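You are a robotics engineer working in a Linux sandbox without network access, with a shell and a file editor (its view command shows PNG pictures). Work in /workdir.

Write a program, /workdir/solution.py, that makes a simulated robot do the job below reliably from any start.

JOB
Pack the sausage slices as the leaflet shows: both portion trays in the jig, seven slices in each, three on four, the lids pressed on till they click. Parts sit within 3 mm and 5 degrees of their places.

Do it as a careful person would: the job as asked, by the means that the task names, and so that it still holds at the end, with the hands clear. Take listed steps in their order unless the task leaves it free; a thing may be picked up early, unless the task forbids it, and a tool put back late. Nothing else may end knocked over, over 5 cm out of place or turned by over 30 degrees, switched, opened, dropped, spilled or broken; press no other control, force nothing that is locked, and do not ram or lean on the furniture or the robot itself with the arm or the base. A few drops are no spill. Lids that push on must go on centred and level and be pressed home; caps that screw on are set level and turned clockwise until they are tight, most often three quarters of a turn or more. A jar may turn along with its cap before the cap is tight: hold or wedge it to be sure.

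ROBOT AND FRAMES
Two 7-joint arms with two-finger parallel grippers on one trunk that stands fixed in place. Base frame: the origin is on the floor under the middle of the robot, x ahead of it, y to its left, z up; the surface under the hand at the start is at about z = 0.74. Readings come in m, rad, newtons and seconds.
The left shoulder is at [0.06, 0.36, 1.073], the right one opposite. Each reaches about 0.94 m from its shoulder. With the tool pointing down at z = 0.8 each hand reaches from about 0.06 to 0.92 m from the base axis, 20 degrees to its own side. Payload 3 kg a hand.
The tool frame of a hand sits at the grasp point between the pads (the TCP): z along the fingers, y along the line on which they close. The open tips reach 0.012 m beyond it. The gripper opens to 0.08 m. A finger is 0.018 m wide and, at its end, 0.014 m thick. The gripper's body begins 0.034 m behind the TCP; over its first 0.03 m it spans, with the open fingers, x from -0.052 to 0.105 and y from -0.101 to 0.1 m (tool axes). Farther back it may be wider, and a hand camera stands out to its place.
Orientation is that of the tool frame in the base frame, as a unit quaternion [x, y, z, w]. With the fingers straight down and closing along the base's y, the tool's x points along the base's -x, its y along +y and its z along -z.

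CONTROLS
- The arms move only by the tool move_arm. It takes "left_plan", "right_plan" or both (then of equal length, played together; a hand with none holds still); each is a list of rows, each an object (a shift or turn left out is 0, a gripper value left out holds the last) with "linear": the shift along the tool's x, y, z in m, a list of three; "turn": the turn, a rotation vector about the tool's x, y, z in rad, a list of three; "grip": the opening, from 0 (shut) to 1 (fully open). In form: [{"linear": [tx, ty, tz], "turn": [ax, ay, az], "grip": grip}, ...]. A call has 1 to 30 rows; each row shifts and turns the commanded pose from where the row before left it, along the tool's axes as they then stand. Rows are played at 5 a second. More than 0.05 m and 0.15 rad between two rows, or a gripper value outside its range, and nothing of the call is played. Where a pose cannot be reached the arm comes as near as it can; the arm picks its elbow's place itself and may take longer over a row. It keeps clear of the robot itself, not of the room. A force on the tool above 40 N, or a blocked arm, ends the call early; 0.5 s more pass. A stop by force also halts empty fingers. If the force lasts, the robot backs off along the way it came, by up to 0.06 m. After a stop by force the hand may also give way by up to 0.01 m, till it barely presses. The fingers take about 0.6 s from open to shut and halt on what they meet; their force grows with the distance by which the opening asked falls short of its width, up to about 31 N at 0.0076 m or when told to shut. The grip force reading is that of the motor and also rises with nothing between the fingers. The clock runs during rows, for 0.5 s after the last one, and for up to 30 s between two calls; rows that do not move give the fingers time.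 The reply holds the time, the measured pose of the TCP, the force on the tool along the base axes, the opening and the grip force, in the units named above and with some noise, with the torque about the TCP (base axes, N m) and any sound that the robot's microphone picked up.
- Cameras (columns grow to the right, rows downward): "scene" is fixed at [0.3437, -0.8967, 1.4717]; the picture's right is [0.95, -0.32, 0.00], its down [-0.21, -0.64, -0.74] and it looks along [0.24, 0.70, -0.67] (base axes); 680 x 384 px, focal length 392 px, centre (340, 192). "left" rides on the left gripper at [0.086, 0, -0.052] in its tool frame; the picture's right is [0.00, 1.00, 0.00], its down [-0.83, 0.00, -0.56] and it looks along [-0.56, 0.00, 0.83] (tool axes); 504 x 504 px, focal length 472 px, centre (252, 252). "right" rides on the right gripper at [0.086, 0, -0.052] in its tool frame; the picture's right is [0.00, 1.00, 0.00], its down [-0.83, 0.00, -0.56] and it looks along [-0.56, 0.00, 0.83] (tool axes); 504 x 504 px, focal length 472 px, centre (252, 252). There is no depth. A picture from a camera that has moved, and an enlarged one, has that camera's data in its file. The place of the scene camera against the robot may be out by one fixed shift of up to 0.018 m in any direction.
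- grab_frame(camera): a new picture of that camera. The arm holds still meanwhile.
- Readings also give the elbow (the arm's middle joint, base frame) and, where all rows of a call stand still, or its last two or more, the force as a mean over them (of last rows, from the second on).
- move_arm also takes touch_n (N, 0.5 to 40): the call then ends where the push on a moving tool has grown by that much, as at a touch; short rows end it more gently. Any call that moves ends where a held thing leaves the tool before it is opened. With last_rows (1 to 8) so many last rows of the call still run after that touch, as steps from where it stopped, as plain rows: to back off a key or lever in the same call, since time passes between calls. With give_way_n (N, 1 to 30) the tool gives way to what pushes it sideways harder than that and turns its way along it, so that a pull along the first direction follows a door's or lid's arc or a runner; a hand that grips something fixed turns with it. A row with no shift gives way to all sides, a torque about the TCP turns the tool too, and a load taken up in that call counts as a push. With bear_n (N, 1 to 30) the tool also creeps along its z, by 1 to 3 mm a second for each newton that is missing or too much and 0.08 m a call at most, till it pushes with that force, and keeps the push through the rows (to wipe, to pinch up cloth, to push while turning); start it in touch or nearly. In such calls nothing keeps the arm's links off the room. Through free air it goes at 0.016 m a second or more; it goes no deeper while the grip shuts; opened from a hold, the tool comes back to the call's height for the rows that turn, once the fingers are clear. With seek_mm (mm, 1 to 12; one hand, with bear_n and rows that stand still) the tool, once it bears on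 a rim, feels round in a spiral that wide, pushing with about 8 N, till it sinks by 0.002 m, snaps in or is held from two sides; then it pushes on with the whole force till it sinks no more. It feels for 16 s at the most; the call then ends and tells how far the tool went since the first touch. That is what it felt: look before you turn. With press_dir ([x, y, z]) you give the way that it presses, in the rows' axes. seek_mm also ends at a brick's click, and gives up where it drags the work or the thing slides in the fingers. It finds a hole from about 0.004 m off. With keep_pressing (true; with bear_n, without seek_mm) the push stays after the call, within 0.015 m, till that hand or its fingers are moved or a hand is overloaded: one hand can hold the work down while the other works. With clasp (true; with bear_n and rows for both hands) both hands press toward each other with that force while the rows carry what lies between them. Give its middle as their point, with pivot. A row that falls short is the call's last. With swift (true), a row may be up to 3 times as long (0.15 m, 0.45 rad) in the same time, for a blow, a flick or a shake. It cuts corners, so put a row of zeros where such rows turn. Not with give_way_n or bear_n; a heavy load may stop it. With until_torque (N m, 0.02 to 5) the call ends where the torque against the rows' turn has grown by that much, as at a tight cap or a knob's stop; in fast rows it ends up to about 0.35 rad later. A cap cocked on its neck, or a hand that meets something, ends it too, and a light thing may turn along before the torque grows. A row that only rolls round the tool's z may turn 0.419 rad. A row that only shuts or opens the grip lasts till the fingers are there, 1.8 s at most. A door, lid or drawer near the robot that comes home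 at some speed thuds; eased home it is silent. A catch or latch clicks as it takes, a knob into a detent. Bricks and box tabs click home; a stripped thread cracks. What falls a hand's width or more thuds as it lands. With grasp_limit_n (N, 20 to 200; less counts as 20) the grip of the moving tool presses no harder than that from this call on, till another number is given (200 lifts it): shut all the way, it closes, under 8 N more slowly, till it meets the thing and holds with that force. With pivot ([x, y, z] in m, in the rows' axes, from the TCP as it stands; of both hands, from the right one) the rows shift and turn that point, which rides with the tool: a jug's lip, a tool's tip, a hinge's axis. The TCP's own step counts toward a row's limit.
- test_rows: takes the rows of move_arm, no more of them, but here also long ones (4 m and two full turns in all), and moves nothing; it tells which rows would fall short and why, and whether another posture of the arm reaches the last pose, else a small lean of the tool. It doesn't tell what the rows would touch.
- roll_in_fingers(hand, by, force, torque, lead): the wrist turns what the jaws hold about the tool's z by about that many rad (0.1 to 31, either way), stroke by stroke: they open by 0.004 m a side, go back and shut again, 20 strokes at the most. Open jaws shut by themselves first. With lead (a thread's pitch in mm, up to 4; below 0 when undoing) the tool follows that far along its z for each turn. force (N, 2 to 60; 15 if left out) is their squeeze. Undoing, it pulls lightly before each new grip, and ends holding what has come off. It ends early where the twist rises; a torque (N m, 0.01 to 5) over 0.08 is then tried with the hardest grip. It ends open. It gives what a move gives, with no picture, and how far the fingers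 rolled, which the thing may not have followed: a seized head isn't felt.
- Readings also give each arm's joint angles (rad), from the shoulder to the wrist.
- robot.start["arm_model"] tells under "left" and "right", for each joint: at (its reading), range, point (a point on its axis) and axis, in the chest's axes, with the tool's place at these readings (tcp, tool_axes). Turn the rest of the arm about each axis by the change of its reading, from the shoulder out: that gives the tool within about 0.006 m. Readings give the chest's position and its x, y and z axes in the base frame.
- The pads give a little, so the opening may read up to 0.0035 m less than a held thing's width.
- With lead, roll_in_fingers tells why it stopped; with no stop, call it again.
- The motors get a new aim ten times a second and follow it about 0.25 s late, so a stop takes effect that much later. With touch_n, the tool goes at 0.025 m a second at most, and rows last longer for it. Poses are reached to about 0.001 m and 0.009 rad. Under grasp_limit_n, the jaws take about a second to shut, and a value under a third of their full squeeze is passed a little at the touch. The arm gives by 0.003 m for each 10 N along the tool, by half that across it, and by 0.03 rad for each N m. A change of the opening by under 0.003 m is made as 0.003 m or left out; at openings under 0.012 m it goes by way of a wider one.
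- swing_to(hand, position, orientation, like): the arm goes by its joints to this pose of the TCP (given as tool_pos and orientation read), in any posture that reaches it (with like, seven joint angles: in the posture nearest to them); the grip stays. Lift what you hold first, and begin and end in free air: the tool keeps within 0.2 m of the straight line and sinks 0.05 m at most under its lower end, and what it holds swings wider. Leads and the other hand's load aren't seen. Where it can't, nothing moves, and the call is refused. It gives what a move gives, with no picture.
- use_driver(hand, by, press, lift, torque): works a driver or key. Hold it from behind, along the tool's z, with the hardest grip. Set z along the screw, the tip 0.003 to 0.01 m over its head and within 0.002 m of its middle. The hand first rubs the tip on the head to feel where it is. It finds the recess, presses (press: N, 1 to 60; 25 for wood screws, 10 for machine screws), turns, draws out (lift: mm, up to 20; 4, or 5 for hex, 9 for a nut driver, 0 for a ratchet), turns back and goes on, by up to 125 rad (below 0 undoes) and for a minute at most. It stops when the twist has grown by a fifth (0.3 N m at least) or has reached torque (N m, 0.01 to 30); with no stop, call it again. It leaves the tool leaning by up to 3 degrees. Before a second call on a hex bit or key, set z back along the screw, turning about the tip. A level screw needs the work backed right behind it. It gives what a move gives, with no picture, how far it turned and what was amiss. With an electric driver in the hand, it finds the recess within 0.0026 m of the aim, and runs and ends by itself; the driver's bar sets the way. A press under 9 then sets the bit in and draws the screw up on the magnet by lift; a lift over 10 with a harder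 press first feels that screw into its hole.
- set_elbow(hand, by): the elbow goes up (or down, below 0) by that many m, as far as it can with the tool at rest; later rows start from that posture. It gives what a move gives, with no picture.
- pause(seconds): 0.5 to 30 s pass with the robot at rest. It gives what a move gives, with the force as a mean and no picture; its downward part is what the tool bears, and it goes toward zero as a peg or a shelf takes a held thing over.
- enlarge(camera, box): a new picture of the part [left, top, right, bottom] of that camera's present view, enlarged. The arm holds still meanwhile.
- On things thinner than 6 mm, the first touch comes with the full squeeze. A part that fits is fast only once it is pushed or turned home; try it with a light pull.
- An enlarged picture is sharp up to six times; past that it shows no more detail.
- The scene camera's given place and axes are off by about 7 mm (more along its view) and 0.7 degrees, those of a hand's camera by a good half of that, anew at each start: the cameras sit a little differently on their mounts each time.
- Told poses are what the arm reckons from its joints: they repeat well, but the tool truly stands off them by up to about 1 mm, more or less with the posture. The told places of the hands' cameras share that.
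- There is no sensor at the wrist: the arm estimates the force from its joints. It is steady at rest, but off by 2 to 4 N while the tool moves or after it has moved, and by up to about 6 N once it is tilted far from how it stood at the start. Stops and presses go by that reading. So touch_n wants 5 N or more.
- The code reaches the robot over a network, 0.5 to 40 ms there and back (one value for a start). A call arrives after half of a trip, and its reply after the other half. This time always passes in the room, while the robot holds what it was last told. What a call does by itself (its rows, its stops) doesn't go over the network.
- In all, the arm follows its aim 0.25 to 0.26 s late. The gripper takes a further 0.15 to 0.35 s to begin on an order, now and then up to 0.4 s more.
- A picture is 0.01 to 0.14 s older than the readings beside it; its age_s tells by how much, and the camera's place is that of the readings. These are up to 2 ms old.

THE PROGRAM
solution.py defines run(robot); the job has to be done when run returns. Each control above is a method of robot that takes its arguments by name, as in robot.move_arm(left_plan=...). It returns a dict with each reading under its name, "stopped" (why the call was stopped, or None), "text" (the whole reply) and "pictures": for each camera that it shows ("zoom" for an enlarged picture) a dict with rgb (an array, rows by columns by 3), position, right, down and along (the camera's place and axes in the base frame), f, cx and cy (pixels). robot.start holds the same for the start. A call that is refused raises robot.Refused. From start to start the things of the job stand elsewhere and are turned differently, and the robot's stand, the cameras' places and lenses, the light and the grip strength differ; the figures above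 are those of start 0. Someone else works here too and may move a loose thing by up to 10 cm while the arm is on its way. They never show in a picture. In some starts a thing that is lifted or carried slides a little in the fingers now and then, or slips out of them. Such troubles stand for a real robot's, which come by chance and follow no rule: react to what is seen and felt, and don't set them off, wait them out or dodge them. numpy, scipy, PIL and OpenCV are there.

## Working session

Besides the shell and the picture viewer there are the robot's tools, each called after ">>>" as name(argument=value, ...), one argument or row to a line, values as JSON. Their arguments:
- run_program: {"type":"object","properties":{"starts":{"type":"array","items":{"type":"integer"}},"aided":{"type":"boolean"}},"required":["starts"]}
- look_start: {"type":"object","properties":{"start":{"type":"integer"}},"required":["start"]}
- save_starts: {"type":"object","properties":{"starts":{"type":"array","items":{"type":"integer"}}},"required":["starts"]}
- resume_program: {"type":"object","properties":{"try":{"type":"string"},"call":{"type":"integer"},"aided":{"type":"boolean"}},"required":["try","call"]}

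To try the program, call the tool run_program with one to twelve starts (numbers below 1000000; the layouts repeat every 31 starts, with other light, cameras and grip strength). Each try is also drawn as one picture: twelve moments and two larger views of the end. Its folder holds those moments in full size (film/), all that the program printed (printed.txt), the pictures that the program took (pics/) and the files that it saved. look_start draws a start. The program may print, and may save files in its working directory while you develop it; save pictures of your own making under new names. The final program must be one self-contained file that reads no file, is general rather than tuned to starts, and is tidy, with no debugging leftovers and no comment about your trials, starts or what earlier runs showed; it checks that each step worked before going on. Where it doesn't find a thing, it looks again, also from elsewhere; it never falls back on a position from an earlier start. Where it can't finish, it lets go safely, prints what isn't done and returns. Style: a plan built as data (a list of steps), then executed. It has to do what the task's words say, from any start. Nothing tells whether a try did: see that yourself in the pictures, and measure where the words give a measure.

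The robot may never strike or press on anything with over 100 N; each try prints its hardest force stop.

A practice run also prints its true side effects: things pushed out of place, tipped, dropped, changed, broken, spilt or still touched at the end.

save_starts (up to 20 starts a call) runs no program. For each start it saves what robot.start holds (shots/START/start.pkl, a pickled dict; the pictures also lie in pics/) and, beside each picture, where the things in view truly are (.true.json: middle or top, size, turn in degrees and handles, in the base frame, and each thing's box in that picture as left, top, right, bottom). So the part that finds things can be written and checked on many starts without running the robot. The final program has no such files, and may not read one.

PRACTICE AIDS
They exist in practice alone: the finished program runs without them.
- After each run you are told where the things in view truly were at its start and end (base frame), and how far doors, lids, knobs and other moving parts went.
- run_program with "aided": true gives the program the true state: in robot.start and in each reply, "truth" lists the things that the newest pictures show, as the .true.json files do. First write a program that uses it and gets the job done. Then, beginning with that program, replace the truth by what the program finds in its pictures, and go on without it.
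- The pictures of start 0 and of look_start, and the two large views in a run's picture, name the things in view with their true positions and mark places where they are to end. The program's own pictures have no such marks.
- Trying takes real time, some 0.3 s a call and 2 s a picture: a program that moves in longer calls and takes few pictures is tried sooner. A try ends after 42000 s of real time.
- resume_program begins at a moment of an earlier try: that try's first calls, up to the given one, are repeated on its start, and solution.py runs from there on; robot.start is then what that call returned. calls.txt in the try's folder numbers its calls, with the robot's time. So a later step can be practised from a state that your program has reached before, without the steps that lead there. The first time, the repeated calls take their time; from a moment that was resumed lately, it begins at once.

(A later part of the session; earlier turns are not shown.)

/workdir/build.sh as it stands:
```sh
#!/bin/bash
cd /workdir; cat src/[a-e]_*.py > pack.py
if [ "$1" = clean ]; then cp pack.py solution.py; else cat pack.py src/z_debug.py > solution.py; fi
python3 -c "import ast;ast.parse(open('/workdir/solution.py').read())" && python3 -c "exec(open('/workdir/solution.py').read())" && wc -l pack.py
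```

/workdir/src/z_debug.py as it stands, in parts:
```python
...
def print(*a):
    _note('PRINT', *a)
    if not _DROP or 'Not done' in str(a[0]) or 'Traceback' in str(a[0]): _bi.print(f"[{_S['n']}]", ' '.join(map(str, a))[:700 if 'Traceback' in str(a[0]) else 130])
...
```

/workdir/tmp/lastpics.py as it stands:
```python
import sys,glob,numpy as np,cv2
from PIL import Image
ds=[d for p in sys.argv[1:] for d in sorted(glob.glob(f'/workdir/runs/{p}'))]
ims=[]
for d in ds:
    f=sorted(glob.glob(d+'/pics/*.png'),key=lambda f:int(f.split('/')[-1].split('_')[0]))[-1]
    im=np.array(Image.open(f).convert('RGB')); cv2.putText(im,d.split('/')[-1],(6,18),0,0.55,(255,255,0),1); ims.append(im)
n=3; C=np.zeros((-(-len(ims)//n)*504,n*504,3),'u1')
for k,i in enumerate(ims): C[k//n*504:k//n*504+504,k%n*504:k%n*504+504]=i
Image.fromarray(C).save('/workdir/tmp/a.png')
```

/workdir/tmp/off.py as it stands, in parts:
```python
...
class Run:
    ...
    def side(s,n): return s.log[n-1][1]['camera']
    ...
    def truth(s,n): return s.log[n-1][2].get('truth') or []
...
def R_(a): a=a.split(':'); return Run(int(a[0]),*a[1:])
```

```bash
cd /workdir/tmp && cat > fin2.py <<'E'
from off import *
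for a in sys.argv[1:]:
    r=R_(a); J=r.jig['right'].p; c=np.array([0.582+0.05*round((J[0]-0.582)/0.05),-0.0787+0.05*round((J[1]+0.0787)/0.05)])
    marks=[(int(l[1:5]),l[7:].split()[:2]) for l in r.notes if l[7:].split()[:1] in (['set_lid'],['press_lid'],['centre_pack'])]+[(len(r.log),['end',''])]
    for sg in (-1,1):
        seat=c+[0,sg*0.076]; side='left' if sg>0 else 'right'
        for n,w in marks:
            if w[1] not in (side,''): continue
            k=next((k for k in range(n,0,-1) if sum('sausage' in t['name'] and np.linalg.norm(np.array(t['centre'][:2])-seat)<0.07 for t in r.truth(k))==7),None)
            T=r.truth(k); S=sorted([t['centre'][:2] for t in T if 'sausage' in t['name'] and np.linalg.norm(np.array(t['centre'][:2])-seat)<0.07])
            e=(np.array(S)-seat-np.c_[np.arange(-3,4)*0.01925,np.zeros(7)])*1000; tr=[(np.array(t['centre'][:2])-seat)*1000 for t in T if t['name']=='portion tray' and np.linalg.norm(np.array(t['centre'][:2])-seat)<0.03]
            print(a,side[0],w[0].ljust(11),n,k,'tray',np.round(tr[0],1) if tr else None,'x',np.round(e[:,0],1),'y',np.round(e[:,1],1),'max',round(np.hypot(*e.T).max(),1))
E
python3 fin2.py 45:37 45:38 45:39; grep -h "PERCH\|snap\|PRINT" ../runs/045*/notes.txt | cut -c1-120; grep -h -A1 "best_fit lid\|PERCH" ../runs/045*/notes.txt | grep "measure lid" | cut -c1-90; grep -B12 -A14 "met something" ../runs/045_start37/notes.txt | cut -c1-200
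```

```text
45:37 r set_lid     533 533 tray [0.  0.7] x [-0.2 -0.5  1.2  0.  -0.2 -0.5  0.3] y [-0.3  0.7 -0.3  0.7  0.7 -0.3  0.7] max 1.3
45:37 r set_lid     592 592 tray [ 0.  -0.3] x [-0.2 -0.5  1.2  0.  -0.2 -0.5  0.3] y [-0.3 -0.3 -0.3 -0.3 -0.3 -0.3 -0.3] max 1.3
45:37 r press_lid   615 615 tray [ 0.  -0.3] x [-0.2 -0.5  1.2  0.  -0.2 -0.5  0.3] y [-0.3 -0.3 -0.3 -0.3 -0.3 -0.3 -0.3] max 1.3
45:37 r centre_pack 725 725 tray [ 0.  -0.3] x [-1.2 -0.5  0.2  0.  -0.2 -0.5 -0.7] y [-1.3 -0.3 -1.3 -0.3 -0.3 -1.3 -0.3] max 1.8
45:37 r end         742 742 tray [ 0.  -0.3] x [-1.2 -0.5  0.2  0.  -0.2 -0.5 -0.7] y [-1.3 -0.3 -1.3 -0.3 -0.3 -1.3 -0.3] max 1.8
45:37 l set_lid     628 628 tray [ 0.  -1.3] x [-0.2  0.5 -0.7  0.   0.8  0.5  0.3] y [-0.3 -1.3 -0.3 -1.3 -2.3 -1.3 -1.3] max 2.4
45:37 l set_lid     686 686 tray [ 0.  -1.3] x [-0.2  0.5 -0.7  0.   0.8  0.5  0.3] y [-0.3 -1.3 -0.3 -1.3 -2.3 -1.3 -1.3] max 2.4
45:37 l press_lid   712 712 tray [ 0.  -1.3] x [-0.2  0.5 -0.7 -1.   0.8  0.5  0.3] y [-0.3 -1.3 -0.3 -1.3 -2.3 -1.3 -1.3] max 2.4
45:37 l centre_pack 729 729 tray [ 0.  -1.3] x [-0.2  0.5  0.2  0.   0.8  0.5  0.3] y [-0.3 -1.3 -0.3 -1.3 -2.3 -1.3 -1.3] max 2.4
45:37 l end         742 742 tray [ 0.  -0.3] x [-0.2  0.5 -0.7 -1.   0.8  0.5  0.3] y [ 0.7 -0.3 -0.3 -0.3 -1.3 -0.3 -0.3] max 1.5
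45:38 r set_lid     560 560 tray [ 0.  -1.3] x [-0.3  0.5  0.2 -1.  -0.2 -0.5 -0.8] y [-0.3 -0.3 -0.3 -0.3 -0.3 -1.3 -0.3] max 1.4
45:38 r set_lid     634 634 tray [ 0.  -1.3] x [-0.3  0.5  1.2  0.  -0.2 -0.5 -0.8] y [-0.3 -0.3 -0.3 -1.3 -0.3 -1.3 -0.3] max 1.4
45:38 r press_lid   656 656 tray [ 0.  -1.3] x [-0.3  0.5  1.2  0.  -0.2 -0.5 -0.8] y [-0.3 -0.3 -0.3 -1.3 -0.3 -1.3 -0.3] max 1.4
45:38 r centre_pack 774 774 tray [ 0.  -0.3] x [-0.3  0.5  0.2 -1.  -0.2 -0.5 -0.8] y [-0.3 -0.3 -0.3 -1.3 -0.3 -1.3 -0.3] max 1.6
45:38 r end         790 790 tray [ 0.  -0.3] x [-0.3  0.5  0.2 -1.  -0.2 -0.5 -0.8] y [-0.3 -0.3 -0.3 -1.3 -0.3 -1.3 -0.3] max 1.6
45:38 l set_lid     670 670 tray [ 0.  -0.3] x [ 1.7  0.5  1.2  0.  -0.2 -0.5  0.2] y [ 0.7 -0.3  0.7  0.7 -0.3 -0.3  0.7] max 1.9
45:38 l set_lid     734 734 tray [0.  0.7] x [ 1.7  0.5  1.2  0.   0.8 -0.5  0.2] y [ 0.7  0.7  0.7  0.7 -0.3  0.7  0.7] max 1.9
45:38 l press_lid   760 760 tray [0.  0.7] x [ 1.7  0.5  1.2  0.   0.8 -0.5  0.2] y [ 0.7  0.7  0.7  0.7 -0.3  0.7  0.7] max 1.9
45:38 l centre_pack 778 778 tray [0.  0.7] x [ 0.7  0.5  0.2 -1.  -0.2 -0.5  0.2] y [ 0.7  0.7  0.7  0.7 -0.3  0.7  1.7] max 1.7
45:38 l end         790 790 tray [-1.  -1.3] x [ 0.7 -0.5  0.2 -1.  -0.2 -1.5 -0.8] y [-0.3 -0.3 -0.3 -0.3 -1.3 -0.3 -0.3] max 1.5
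45:39 r set_lid     550 550 tray [0.  0.7] x [ 0.8  0.5  0.2 -1.  -0.2 -0.5 -0.7] y [ 0.7 -0.3 -0.3  0.7 -0.3  1.7  0.7] max 1.8
45:39 r set_lid     609 609 tray [0.  0.7] x [ 0.8  0.5  0.2 -1.  -0.2 -1.5 -0.7] y [ 0.7 -0.3  0.7  0.7 -0.3  1.7  0.7] max 2.3
45:39 r press_lid   631 631 tray [0.  0.7] x [ 0.8  0.5  0.2 -1.  -0.2 -1.5 -0.7] y [ 0.7 -0.3  0.7  0.7 -0.3  1.7  0.7] max 2.3
45:39 r centre_pack 738 738 tray [0.  0.7] x [ 0.8  0.5  0.2 -1.  -0.2 -0.5 -0.7] y [ 0.7 -0.3  0.7  0.7 -0.3  1.7  0.7] max 1.8
45:39 r end         763 763 tray [0.  0.7] x [ 0.8  0.5  0.2 -1.  -0.2 -1.5 -0.7] y [ 0.7 -0.3 -0.3 -0.3 -0.3  0.7  0.7] max 1.7
45:39 l set_lid     645 645 tray [0.  0.7] x [ 0.8 -0.5  1.2  0.   0.8  0.5  0.3] y [0.7 0.7 1.7 0.7 0.7 0.7 0.7] max 2.1
45:39 l set_lid     698 698 tray [0.  0.7] x [ 0.8 -0.5  1.2  0.   0.8  0.5  0.3] y [0.7 0.7 1.7 0.7 0.7 0.7 0.7] max 2.1
45:39 l press_lid   723 723 tray [-1.   0.7] x [ 0.8 -0.5  0.2  0.  -0.2  0.5  0.3] y [0.7 0.7 1.7 0.7 0.7 0.7 0.7] max 1.7
45:39 l centre_pack 751 751 tray [-1.   0.7] x [-0.2 -1.5  0.2 -1.  -1.2 -0.5 -0.7] y [0.7 0.7 1.7 1.7 1.7 0.7 1.7] max 2.1
45:39 l end         763 763 tray [0.  0.7] x [ 0.8 -0.5  1.2  0.  -0.2  0.5  0.3] y [0.7 0.7 1.7 1.7 1.7 0.7 1.7] max 2.1
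[ 412] PRINT lay_slice right 1 1: the right hand met something on its way down
[ 553]     PERCH (0, 0.003)
[ 559] PRINT set_lid right: the lid doesn't lie centred and level on its tray
[ 626]     right   ['heard: snap'] [582.2, -205.6, 804.1] [-3.2, -0.1, 17.6] 0.014
[ 647]     PERCH (0.0035, 0)
[ 653] PRINT set_lid left: the lid doesn't lie centred and level on its tray
[ 723]     left   ['heard: snap'] [583.1, -54.2, 804.3] [-5.2, 5.4, 18.3] 0.014
[ 114] PRINT load_tray left: a tray is no longer where it was seen
[ 577]     PERCH (0.0035, 0)
[ 584] PRINT set_lid right: the lid doesn't lie centred and level on its tray
[ 668]     right   ['heard: snap'] [632.3, -206.9, 804.1] [-8.7, -1.8, 20.4] 0.0154
[ 689]     PERCH (0, -0.003)
[ 698] PRINT set_lid left: the lid doesn't lie centred and level on its tray
[ 772]     left   ['heard: snap'] [631.7, -53.7, 804.1] [-5.8, 1.9, 18.0] 0.0136
[ 570]     PERCH (0, -0.003)
[ 577] PRINT set_lid right: the lid doesn't lie centred and level on its tray
[ 643]     right   ['heard: snap'] [581.3, -202.7, 804.3] [-4.5, -2.6, 17.6] 0.0141
[ 663]     PERCH (-0.0035, 0)
[ 669] PRINT set_lid left: the lid doesn't lie centred and level on its tray
[ 736]     left   ['heard: snap'] [583.3, -52.7, 804.8] [-0.4, 2.2, 20.2] 0.0141
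[ 559]     measure lid moved [1.0, -3.7, 1.6] -0.0 seen 1.00 sup 1.00 
[ 615]     measure lid moved [0.7, -0.1, 0.1] -0.2 seen 1.00 sup 0.99 
[ 653]     measure lid moved [2.6, -0.6, 1.9] 0.3 seen 1.00 sup 0.94 
[ 712]     measure lid moved [-0.0, 0.4, 0.1] 0.2 seen 1.00 sup 1.00 
[ 584]     measure lid moved [-2.2, -0.8, 2.1] -0.2 seen 1.00 sup 0.99 
[ 656]     measure lid moved [0.5, 0.2, 0.7] -0.6 seen 1.00 sup 1.00 
[ 698]     measure lid moved [0.2, 2.9, 1.6] -0.7 seen 1.00 sup 1.00 
[ 760]     measure lid moved [-0.0, 0.1, -0.0] -0.0 seen 1.00 sup 1.00 
[ 577]     measure lid moved [0.9, 4.4, 1.0] -0.1 seen 1.00 sup 0.98 
[ 631]     measure lid moved [1.4, -0.2, -0.2] 0.1 seen 1.00 sup 0.96 
[ 669]     measure lid moved [4.6, -0.3, 1.8] 0.2 seen 1.00 sup 0.99 
[ 723]     measure lid moved [-1.3, -0.6, 0.7] 0.2 seen 1.00 sup 1.00 
[ 397]     best_fit slice moved [-0.0, -0.2, 0.0] -0.3 seen 1.00 sup 0.99 ERR [1.7, -1.0, 0.3] -0.3 tilt 0/0
[ 397]     best_fit slice moved [0.1, 0.1, 0.0] -0.6 seen 1.00 sup 0.97 ERR [1.3, -0.8, 0.3] -0.7 tilt 0/0
[ 397]     best_fit slice moved [-0.4, -0.1, 0.0] -0.4 seen 1.00 sup 0.95 ERR [1.1, -0.9, -0.7] -0.4 tilt 0/0
[ 397] lay_slice  right 1 1
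[ 400]     measure slice moved [1.5, 0.0, -0.0] -0.3 seen 1.00 sup 1.00 ERR [1.2, -0.7, 0.3] -0.0 tilt 0/0
[ 402]     measure slice moved [0.1, 0.2, -0.0] 0.0 seen 1.00 sup 1.00 ERR [1.3, -0.5, 0.3] 0.0 tilt 0/0
[ 402]     grasp right [768.0, -207.0, 758.0] [-177.0, 0.0, -0.0] open 0.042 hold [0.0, 0.0, -9.0]
[ 406]     pinch 0.0308 11.1
[ 408]     in hand
[ 409]     best_fit slice moved [1.2, -4.7, -0.0] -0.3 seen 0.41 sup 0.58 ERR [2.1, -3.5, 4.3] -0.1 tilt 0/1
[ 411]     right STOP stopped in row 8 (right hand): the force on the tool changed by as much as was asked; the commanded pose now lies on the row's line, as far along as t  [621.0, -199.8, 776.6] [1.
[ 412]     right STOP stopped in row 1 (right hand): the force on the tool changed by as much as was asked; the commanded pose now lies on the row's line, as far along as t  [620.8, -200.3, 776.5] [2.
[ 412] PRINT lay_slice right 1 1: the right hand met something on its way down
[ 413] set_down
[ 416]     right STOP stopped in row 11 (right hand): the force on the tool changed by as much as was asked; the commanded pose now lies on the row's line, as far along as   [768.2, -327.7, 762.0] [3.
[ 417] lay_slice  right 1 1
[ 420]     measure slice moved [2.4, 1.0, -0.0] -0.2 seen 1.00 sup 1.00 ERR [-0.1, -1.0, 0.3] -0.5 tilt 0/0
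[ 422]     measure slice moved [-0.0, -0.1, -0.0] 0.0 seen 1.00 sup 1.00 ERR [-0.1, -1.2, 0.3] -0.5 tilt 0/0
[ 422]     grasp right [766.0, -328.0, 758.0] [-1.0, 0.0, 0.0] open 0.046 hold [0.0, 0.0, -9.0]
[ 425]     pinch 0.0308 11.0
[ 427]     in hand
[ 428]     best_fit slice moved [0.4, 0.5, -0.0] 0.6 seen 0.38 sup 0.91 ERR [0.8, -0.4, 0.2] 0.1 tilt 0/0
[ 431] check_pack right
[ 434]     measure tray moved [0.7, 1.1, 0.0] 0.1 seen 1.00 sup 0.88 ERR [0.2, -0.2, 0.3] 0.1 tilt 0/0
[ 434]     best_fit slice moved [-0.4, 0.0, 0.0] -0.3 seen 1.00 sup 0.94 ERR [0.4, -0.2, -0.7] -0.3 tilt 0/0
[ 434]     best_fit slice moved [0.1, -0.4, 0.0] -0.4 seen 1.00 sup 0.95 ERR [-0.1, 0.4, -0.7] -0.3 tilt 0/0
[ 434] lay_slice  right 1 0
```

```bash
cd /workdir && ./build.sh clean && wc -l solution.py && awk 'length>120' solution.py | wc -l && grep -n "PERCH\|truth\|imwrite\|open(" solution.py | head; python3 -c "import ast;ast.parse(open('solution.py').read())"; cp solution.py old/clean_046.py
```

```text
1354 pack.py
1354 solution.py
0
```

>>> run_program(
  starts=[100,101,102,103,104,105],
)

```text
start 100: the program ran to its end; ended at 1182 s after 712 calls; force stops 0; side effects: none; picture: runs/046_start100/film.png
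truly, at the start (base frame, m): portion tray middle [0.572, 0.116, 0.756], turned 99.0 degrees; frozen sausage slice middle [0.789, 0.295, 0.749], turned 5.0 degrees; frozen sausage slice middle [0.79, 0.234, 0.749], turned -178.0 degrees; frozen sausage slice middle [0.804, 0.174, 0.749], turned 10.0 degrees; frozen sausage slice middle [0.81, 0.114, 0.749], turned -172.0 degrees; frozen sausage slice middle [0.815, 0.053, 0.749], turned 10.0 degrees; frozen sausage slice middle [0.826, -0.007, 0.749], turned -178.0 degrees; frozen sausage slice middle [0.832, -0.068, 0.749], turned 3.0 degrees; portion tray middle [0.611, -0.385, 0.756], turned -87.0 degrees; frozen sausage slice middle [0.824, -0.194, 0.749], turned 4.0 degrees; frozen sausage slice middle [0.821, -0.255, 0.749], turned -176.0 degrees; frozen sausage slice middle [0.823, -0.316, 0.749], turned 0.0 degrees; frozen sausage slice middle [0.831, -0.377, 0.749], turned 180.0 degrees; frozen sausage slice middle [0.827, -0.438, 0.749], turned -3.0 degrees; frozen sausage slice middle [0.832, -0.499, 0.749], turned -179.0 degrees; frozen sausage slice middle [0.826, -0.56, 0.749], turned 3.0 degrees
truly, at the end (base frame, m): portion tray middle [0.632, -0.053, 0.76], turned 90.0 degrees; frozen sausage slice middle [0.613, -0.052, 0.753], turned -90.0 degrees; frozen sausage slice middle [0.574, -0.052, 0.753], turned -89.0 degrees; frozen sausage slice middle [0.689, -0.052, 0.753], turned -91.0 degrees; frozen sausage slice middle [0.651, -0.054, 0.753], turned -90.0 degrees; frozen sausage slice middle [0.593, -0.053, 0.764], turned -90.0 degrees; frozen sausage slice middle [0.67, -0.053, 0.764], turned -89.0 degrees; frozen sausage slice middle [0.631, -0.053, 0.764], turned -90.0 degrees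; portion tray middle [0.631, -0.204, 0.76], turned -90.0 degrees; frozen sausage slice middle [0.67, -0.204, 0.764], turned -90.0 degrees; frozen sausage slice middle [0.689, -0.204, 0.753], turned -91.0 degrees; frozen sausage slice middle [0.575, -0.204, 0.753], turned -89.0 degrees; frozen sausage slice middle [0.612, -0.203, 0.753], turned -90.0 degrees; frozen sausage slice middle [0.65, -0.203, 0.753], turned -89.0 degrees; frozen sausage slice middle [0.593, -0.204, 0.764], turned -90.0 degrees; frozen sausage slice middle [0.631, -0.204, 0.764], turned -90.0 degrees
load_tray right: a tray is no longer where it was seen
lay_slice left 0 -0.5: the left arm was stopped: stopped in row 14 (left hand): the held thing left the tool; the commanded pose is now the measured one
set_lid left: the left arm was stopped: stopped in row 7 (left hand): the held thing left the tool; the commanded pose is now the measured one

start 101: the program ran to its end; ended at 920 s after 570 calls; force stops 0; side effects: none; picture: runs/046_start101/film.png
truly, at the start (base frame, m): portion tray middle [0.593, 0.128, 0.756], turned -98.0 degrees; frozen sausage slice middle [0.785, 0.3, 0.749], turned -4.0 degrees; frozen sausage slice middle [0.777, 0.239, 0.749], turned 174.0 degrees; frozen sausage slice middle [0.784, 0.178, 0.749], turned 1.0 degrees; frozen sausage slice middle [0.78, 0.117, 0.749], turned -180.0 degrees; frozen sausage slice middle [0.777, 0.056, 0.749], turned 2.0 degrees; frozen sausage slice middle [0.779, -0.005, 0.749], turned 174.0 degrees; frozen sausage slice middle [0.777, -0.066, 0.749], turned -6.0 degrees; portion tray middle [0.494, -0.379, 0.756], turned -85.0 degrees; frozen sausage slice middle [0.769, -0.197, 0.749],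 turned -3.0 degrees; frozen sausage slice middle [0.759, -0.257, 0.749], turned 177.0 degrees; frozen sausage slice middle [0.753, -0.318, 0.749], turned -7.0 degrees; frozen sausage slice middle [0.754, -0.379, 0.749], turned 173.0 degrees; frozen sausage slice middle [0.743, -0.44, 0.749], turned -10.0 degrees; frozen sausage slice middle [0.74, -0.501, 0.749], turned 174.0 degrees; tray lid middle [0.438, 0.328, 0.751], turned 52.0 degrees
truly, at the end (base frame, m): portion tray middle [0.581, -0.053, 0.76], turned -90.0 degrees; frozen sausage slice middle [0.62, -0.053, 0.764], turned -89.0 degrees; frozen sausage slice middle [0.525, -0.052, 0.753], turned -89.0 degrees; frozen sausage slice middle [0.639, -0.053, 0.753], turned -90.0 degrees; frozen sausage slice middle [0.562, -0.052, 0.753], turned -91.0 degrees; frozen sausage slice middle [0.6, -0.053, 0.753], turned -91.0 degrees; frozen sausage slice middle [0.582, -0.053, 0.764], turned -91.0 degrees; frozen sausage slice middle [0.544, -0.052, 0.764], turned -90.0 degrees; portion tray middle [0.581, -0.205, 0.76], turned -90.0 degrees; frozen sausage slice middle [0.619, -0.205, 0.764], turned -90.0 degrees; frozen sausage slice middle [0.544, -0.204, 0.764], turned -91.0 degrees; frozen sausage slice middle [0.601, -0.205, 0.753], turned -89.0 degrees; frozen sausage slice middle [0.561, -0.205, 0.753], turned -90.0 degrees; frozen sausage slice middle [0.523, -0.205, 0.753], turned -88.0 degrees; frozen sausage slice middle [0.639, -0.206, 0.753], turned -91.0 degrees; frozen sausage slice middle [0.582, -0.205, 0.764], turned -90.0 degrees

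start 102: the program ran to its end; ended at 1072 s after 643 calls; force stops 0; side effects: none; picture: runs/046_start102/film.png
truly, at the start (base frame, m): portion tray middle [0.629, 0.117, 0.756], turned 45.0 degrees; frozen sausage slice middle [0.82, 0.295, 0.749], turned -2.0 degrees; frozen sausage slice middle [0.814, 0.234, 0.749], turned 176.0 degrees; frozen sausage slice middle [0.821, 0.173, 0.749], turned 3.0 degrees; frozen sausage slice middle [0.82, 0.112, 0.749], turned -179.0 degrees; frozen sausage slice middle [0.817, 0.051, 0.749], turned 3.0 degrees; frozen sausage slice middle [0.821, -0.01, 0.749], turned 176.0 degrees; frozen sausage slice middle [0.82, -0.071, 0.749], turned -4.0 degrees; portion tray middle [0.546, -0.365, 0.756], turned -92.0 degrees; frozen sausage slice middle [0.825, -0.198, 0.749], turned -1.0 degrees; frozen sausage slice middle [0.817, -0.259, 0.749], turned 179.0 degrees; frozen sausage slice middle [0.813, -0.32, 0.749], turned -5.0 degrees; frozen sausage slice middle [0.815, -0.381, 0.749], turned 175.0 degrees; frozen sausage slice middle [0.806, -0.441, 0.749], turned -8.0 degrees; frozen sausage slice middle [0.805, -0.502, 0.749], turned 176.0 degrees; frozen sausage slice middle [0.794, -0.563, 0.749], turned -2.0 degrees
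truly, at the end (base frame, m): portion tray middle [0.631, -0.053, 0.76], turned 90.0 degrees; frozen sausage slice middle [0.613, -0.053, 0.753], turned -90.0 degrees; frozen sausage slice middle [0.574, -0.053, 0.753], turned -90.0 degrees; frozen sausage slice middle [0.689, -0.054, 0.753], turned -90.0 degrees; frozen sausage slice middle [0.651, -0.054, 0.753], turned -90.0 degrees; frozen sausage slice middle [0.593, -0.053, 0.764], turned -89.0 degrees; frozen sausage slice middle [0.67, -0.054, 0.764], turned -90.0 degrees; frozen sausage slice middle [0.631, -0.053, 0.764], turned -90.0 degrees; portion tray middle [0.631, -0.205, 0.76], turned -90.0 degrees; frozen sausage slice middle [0.631, -0.205, 0.764], turned -89.0 degrees; frozen sausage slice middle [0.592, -0.205, 0.764], turned -90.0 degrees; frozen sausage slice middle [0.688, -0.205, 0.753], turned -90.0 degrees; frozen sausage slice middle [0.613, -0.206, 0.753], turned -90.0 degrees; frozen sausage slice middle [0.574, -0.206, 0.753], turned -88.0 degrees; frozen sausage slice middle [0.65, -0.205, 0.753], turned -89.0 degrees; frozen sausage slice middle [0.669, -0.205, 0.764], turned -89.0 degrees

start 103: the program ran to its end; ended at 979 s after 605 calls; force stops 0; side effects: none; picture: runs/046_start103/film.png
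truly, at the start (base frame, m): portion tray middle [0.582, 0.108, 0.756], turned -100.0 degrees; frozen sausage slice middle [0.761, 0.293, 0.749], turned 0.0 degrees; frozen sausage slice middle [0.757, 0.232, 0.749], turned 178.0 degrees; frozen sausage slice middle [0.767, 0.171, 0.749], turned 5.0 degrees; frozen sausage slice middle [0.767, 0.11, 0.749], turned -177.0 degrees; frozen sausage slice middle [0.767, 0.049, 0.749], turned 5.0 degrees; frozen sausage slice middle [0.773, -0.012, 0.749], turned 178.0 degrees; frozen sausage slice middle [0.774, -0.073, 0.749], turned -2.0 degrees; portion tray middle [0.586, -0.367, 0.756], turned -97.0 degrees; frozen sausage slice middle [0.768, -0.198, 0.749], turned 3.0 degrees; frozen sausage slice middle [0.765, -0.259, 0.749], turned -177.0 degrees; frozen sausage slice middle [0.765, -0.32, 0.749], turned -1.0 degrees; frozen sausage slice middle [0.772, -0.381, 0.749], turned 179.0 degrees; frozen sausage slice middle [0.768, -0.442, 0.749], turned -4.0 degrees; frozen sausage slice middle [0.771, -0.503, 0.749], turned -180.0 degrees; frozen sausage slice middle [0.765, -0.564, 0.749], turned 2.0 degrees
truly, at the end (base frame, m): portion tray middle [0.582, -0.053, 0.76], turned -90.0 degrees; frozen sausage slice middle [0.621, -0.053, 0.764], turned -90.0 degrees; frozen sausage slice middle [0.524, -0.054, 0.753], turned -88.0 degrees; frozen sausage slice middle [0.64, -0.053, 0.753], turned -90.0 degrees; frozen sausage slice middle [0.563, -0.053, 0.753], turned -89.0 degrees; frozen sausage slice middle [0.602, -0.054, 0.753], turned -89.0 degrees; frozen sausage slice middle [0.582, -0.054, 0.764], turned -90.0 degrees; frozen sausage slice middle [0.543, -0.052, 0.764], turned -90.0 degrees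; portion tray middle [0.58, -0.206, 0.76], turned -90.0 degrees; frozen sausage slice middle [0.619, -0.204, 0.764], turned -90.0 degrees; frozen sausage slice middle [0.638, -0.206, 0.753], turned -91.0 degrees; frozen sausage slice middle [0.522, -0.205, 0.753], turned -89.0 degrees; frozen sausage slice middle [0.599, -0.205, 0.753], turned -90.0 degrees; frozen sausage slice middle [0.562, -0.205, 0.753], turned -90.0 degrees; frozen sausage slice middle [0.542, -0.205, 0.764], turned -90.0 degrees; frozen sausage slice middle [0.581, -0.204, 0.764], turned -90.0 degrees

start 104: the program ran to its end; ended at 1075 s after 649 calls; force stops 0; side effects: none; picture: runs/046_start104/film.png
truly, at the start (base frame, m): portion tray middle [0.518, 0.162, 0.756], turned -89.0 degrees; frozen sausage slice middle [0.825, 0.355, 0.749], turned -1.0 degrees; frozen sausage slice middle [0.82, 0.294, 0.749], turned 177.0 degrees; frozen sausage slice middle [0.829, 0.233, 0.749], turned 4.0 degrees; frozen sausage slice middle [0.828, 0.172, 0.749], turned -177.0 degrees; frozen sausage slice middle [0.827, 0.111, 0.749], turned 4.0 degrees; frozen sausage slice middle [0.832, 0.05, 0.749], turned 177.0 degrees; frozen sausage slice middle [0.832, -0.011, 0.749], turned -3.0 degrees; portion tray middle [0.615, -0.33, 0.756], turned -98.0 degrees; frozen sausage slice middle [0.832, -0.144, 0.749], turned 3.0 degrees; frozen sausage slice middle [0.828, -0.205, 0.749], turned -177.0 degrees; frozen sausage slice middle [0.828, -0.266, 0.749], turned -1.0 degrees; frozen sausage slice middle [0.834, -0.327, 0.749], turned 178.0 degrees; frozen sausage slice middle [0.829, -0.388, 0.749], turned -5.0 degrees; frozen sausage slice middle [0.831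, -0.449, 0.749], turned 179.0 degrees; frozen sausage slice middle [0.824, -0.51, 0.749], turned 1.0 degrees
truly, at the end (base frame, m): portion tray middle [0.632, -0.003, 0.76], turned -90.0 degrees; frozen sausage slice middle [0.613, -0.003, 0.753], turned -90.0 degrees; frozen sausage slice middle [0.575, -0.003, 0.753], turned -89.0 degrees; frozen sausage slice middle [0.689, -0.002, 0.753], turned -90.0 degrees; frozen sausage slice middle [0.651, -0.003, 0.753], turned -90.0 degrees; frozen sausage slice middle [0.594, -0.003, 0.764], turned -90.0 degrees; frozen sausage slice middle [0.67, -0.003, 0.764], turned -90.0 degrees; frozen sausage slice middle [0.632, -0.002, 0.764], turned -90.0 degrees; portion tray middle [0.632, -0.155, 0.76], turned -90.0 degrees; frozen sausage slice middle [0.631, -0.155, 0.764], turned -90.0 degrees; frozen sausage slice middle [0.593, -0.155, 0.764], turned -90.0 degrees; frozen sausage slice middle [0.689, -0.155, 0.753], turned -91.0 degrees; frozen sausage slice middle [0.612, -0.154, 0.753], turned -90.0 degrees; frozen sausage slice middle [0.574, -0.156, 0.753], turned -90.0 degrees; frozen sausage slice middle [0.65, -0.157, 0.753], turned -89.0 degrees; frozen sausage slice middle [0.67, -0.155, 0.764], turned -90.0 degrees

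start 105: the program ran to its end; ended at 998 s after 608 calls; force stops 0; side effects: none; picture: runs/046_start105/film.png
truly, at the start (base frame, m): portion tray middle [0.567, 0.161, 0.756], turned -87.0 degrees; frozen sausage slice middle [0.772, 0.336, 0.749], turned -2.0 degrees; frozen sausage slice middle [0.766, 0.275, 0.749], turned 176.0 degrees; frozen sausage slice middle [0.774, 0.214, 0.749], turned 3.0 degrees; frozen sausage slice middle [0.773, 0.153, 0.749], turned -178.0 degrees; frozen sausage slice middle [0.771, 0.092, 0.749], turned 4.0 degrees; frozen sausage slice middle [0.775, 0.031, 0.749], turned 176.0 degrees; frozen sausage slice middle [0.775, -0.03, 0.749], turned -4.0 degrees; portion tray middle [0.525, -0.295, 0.756], turned -101.0 degrees; frozen sausage slice middle [0.769, -0.149, 0.749], turned -2.0 degrees; frozen sausage slice middle [0.76, -0.21, 0.749], turned 178.0 degrees; frozen sausage slice middle [0.755, -0.27, 0.749], turned -6.0 degrees; frozen sausage slice middle [0.756, -0.332, 0.749], turned 174.0 degrees; frozen sausage slice middle [0.746, -0.392, 0.749], turned -9.0 degrees; frozen sausage slice middle [0.744, -0.453, 0.749], turned 175.0 degrees; frozen sausage slice middle [0.732, -0.513, 0.749], turned -3.0 degrees
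truly, at the end (base frame, m): portion tray middle [0.582, -0.003, 0.76], turned -90.0 degrees; frozen sausage slice middle [0.62, -0.002, 0.764], turned -89.0 degrees; frozen sausage slice middle [0.524, -0.003, 0.753], turned -89.0 degrees; frozen sausage slice middle [0.64, -0.002, 0.753], turned -90.0 degrees; frozen sausage slice middle [0.563, -0.003, 0.753], turned -90.0 degrees; frozen sausage slice middle [0.601, -0.001, 0.753], turned -89.0 degrees; frozen sausage slice middle [0.544, -0.003, 0.764], turned -91.0 degrees; frozen sausage slice middle [0.582, -0.002, 0.764], turned -89.0 degrees; portion tray middle [0.582, -0.155, 0.76], turned -90.0 degrees; frozen sausage slice middle [0.582, -0.154, 0.764], turned -91.0 degrees; frozen sausage slice middle [0.543, -0.154, 0.764], turned -89.0 degrees; frozen sausage slice middle [0.601, -0.155, 0.753], turned -90.0 degrees; frozen sausage slice middle [0.563, -0.155, 0.753], turned -90.0 degrees; frozen sausage slice middle [0.525, -0.155, 0.753], turned -90.0 degrees; frozen sausage slice middle [0.639, -0.154, 0.753], turned -90.0 degrees; frozen sausage slice middle [0.621, -0.154, 0.764], turned -89.0 degrees
set_lid right: a lid is no longer where it was seen
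```

```bash
cd /workdir && cmp solution.py old/clean_046.py && echo same; for d in runs/046_*; do echo "== $d"; cat $d/printed.txt; grep -ci "click" $d/calls.txt; done; cd tmp && python3 lastpics.py '046_*'
```

```text
same
== runs/046_start100
load_tray right: a tray is no longer where it was seen
lay_slice left 0 -0.5: the left arm was stopped: stopped in row 14 (left hand): the held thing left the tool; the commanded pose is now the measured one
set_lid left: the left arm was stopped: stopped in row 7 (left hand): the held thing left the tool; the commanded pose is now the measured one
0
== runs/046_start101
0
== runs/046_start102
0
== runs/046_start103
0
== runs/046_start104
0
== runs/046_start105
set_lid right: a lid is no longer where it was seen
0
```

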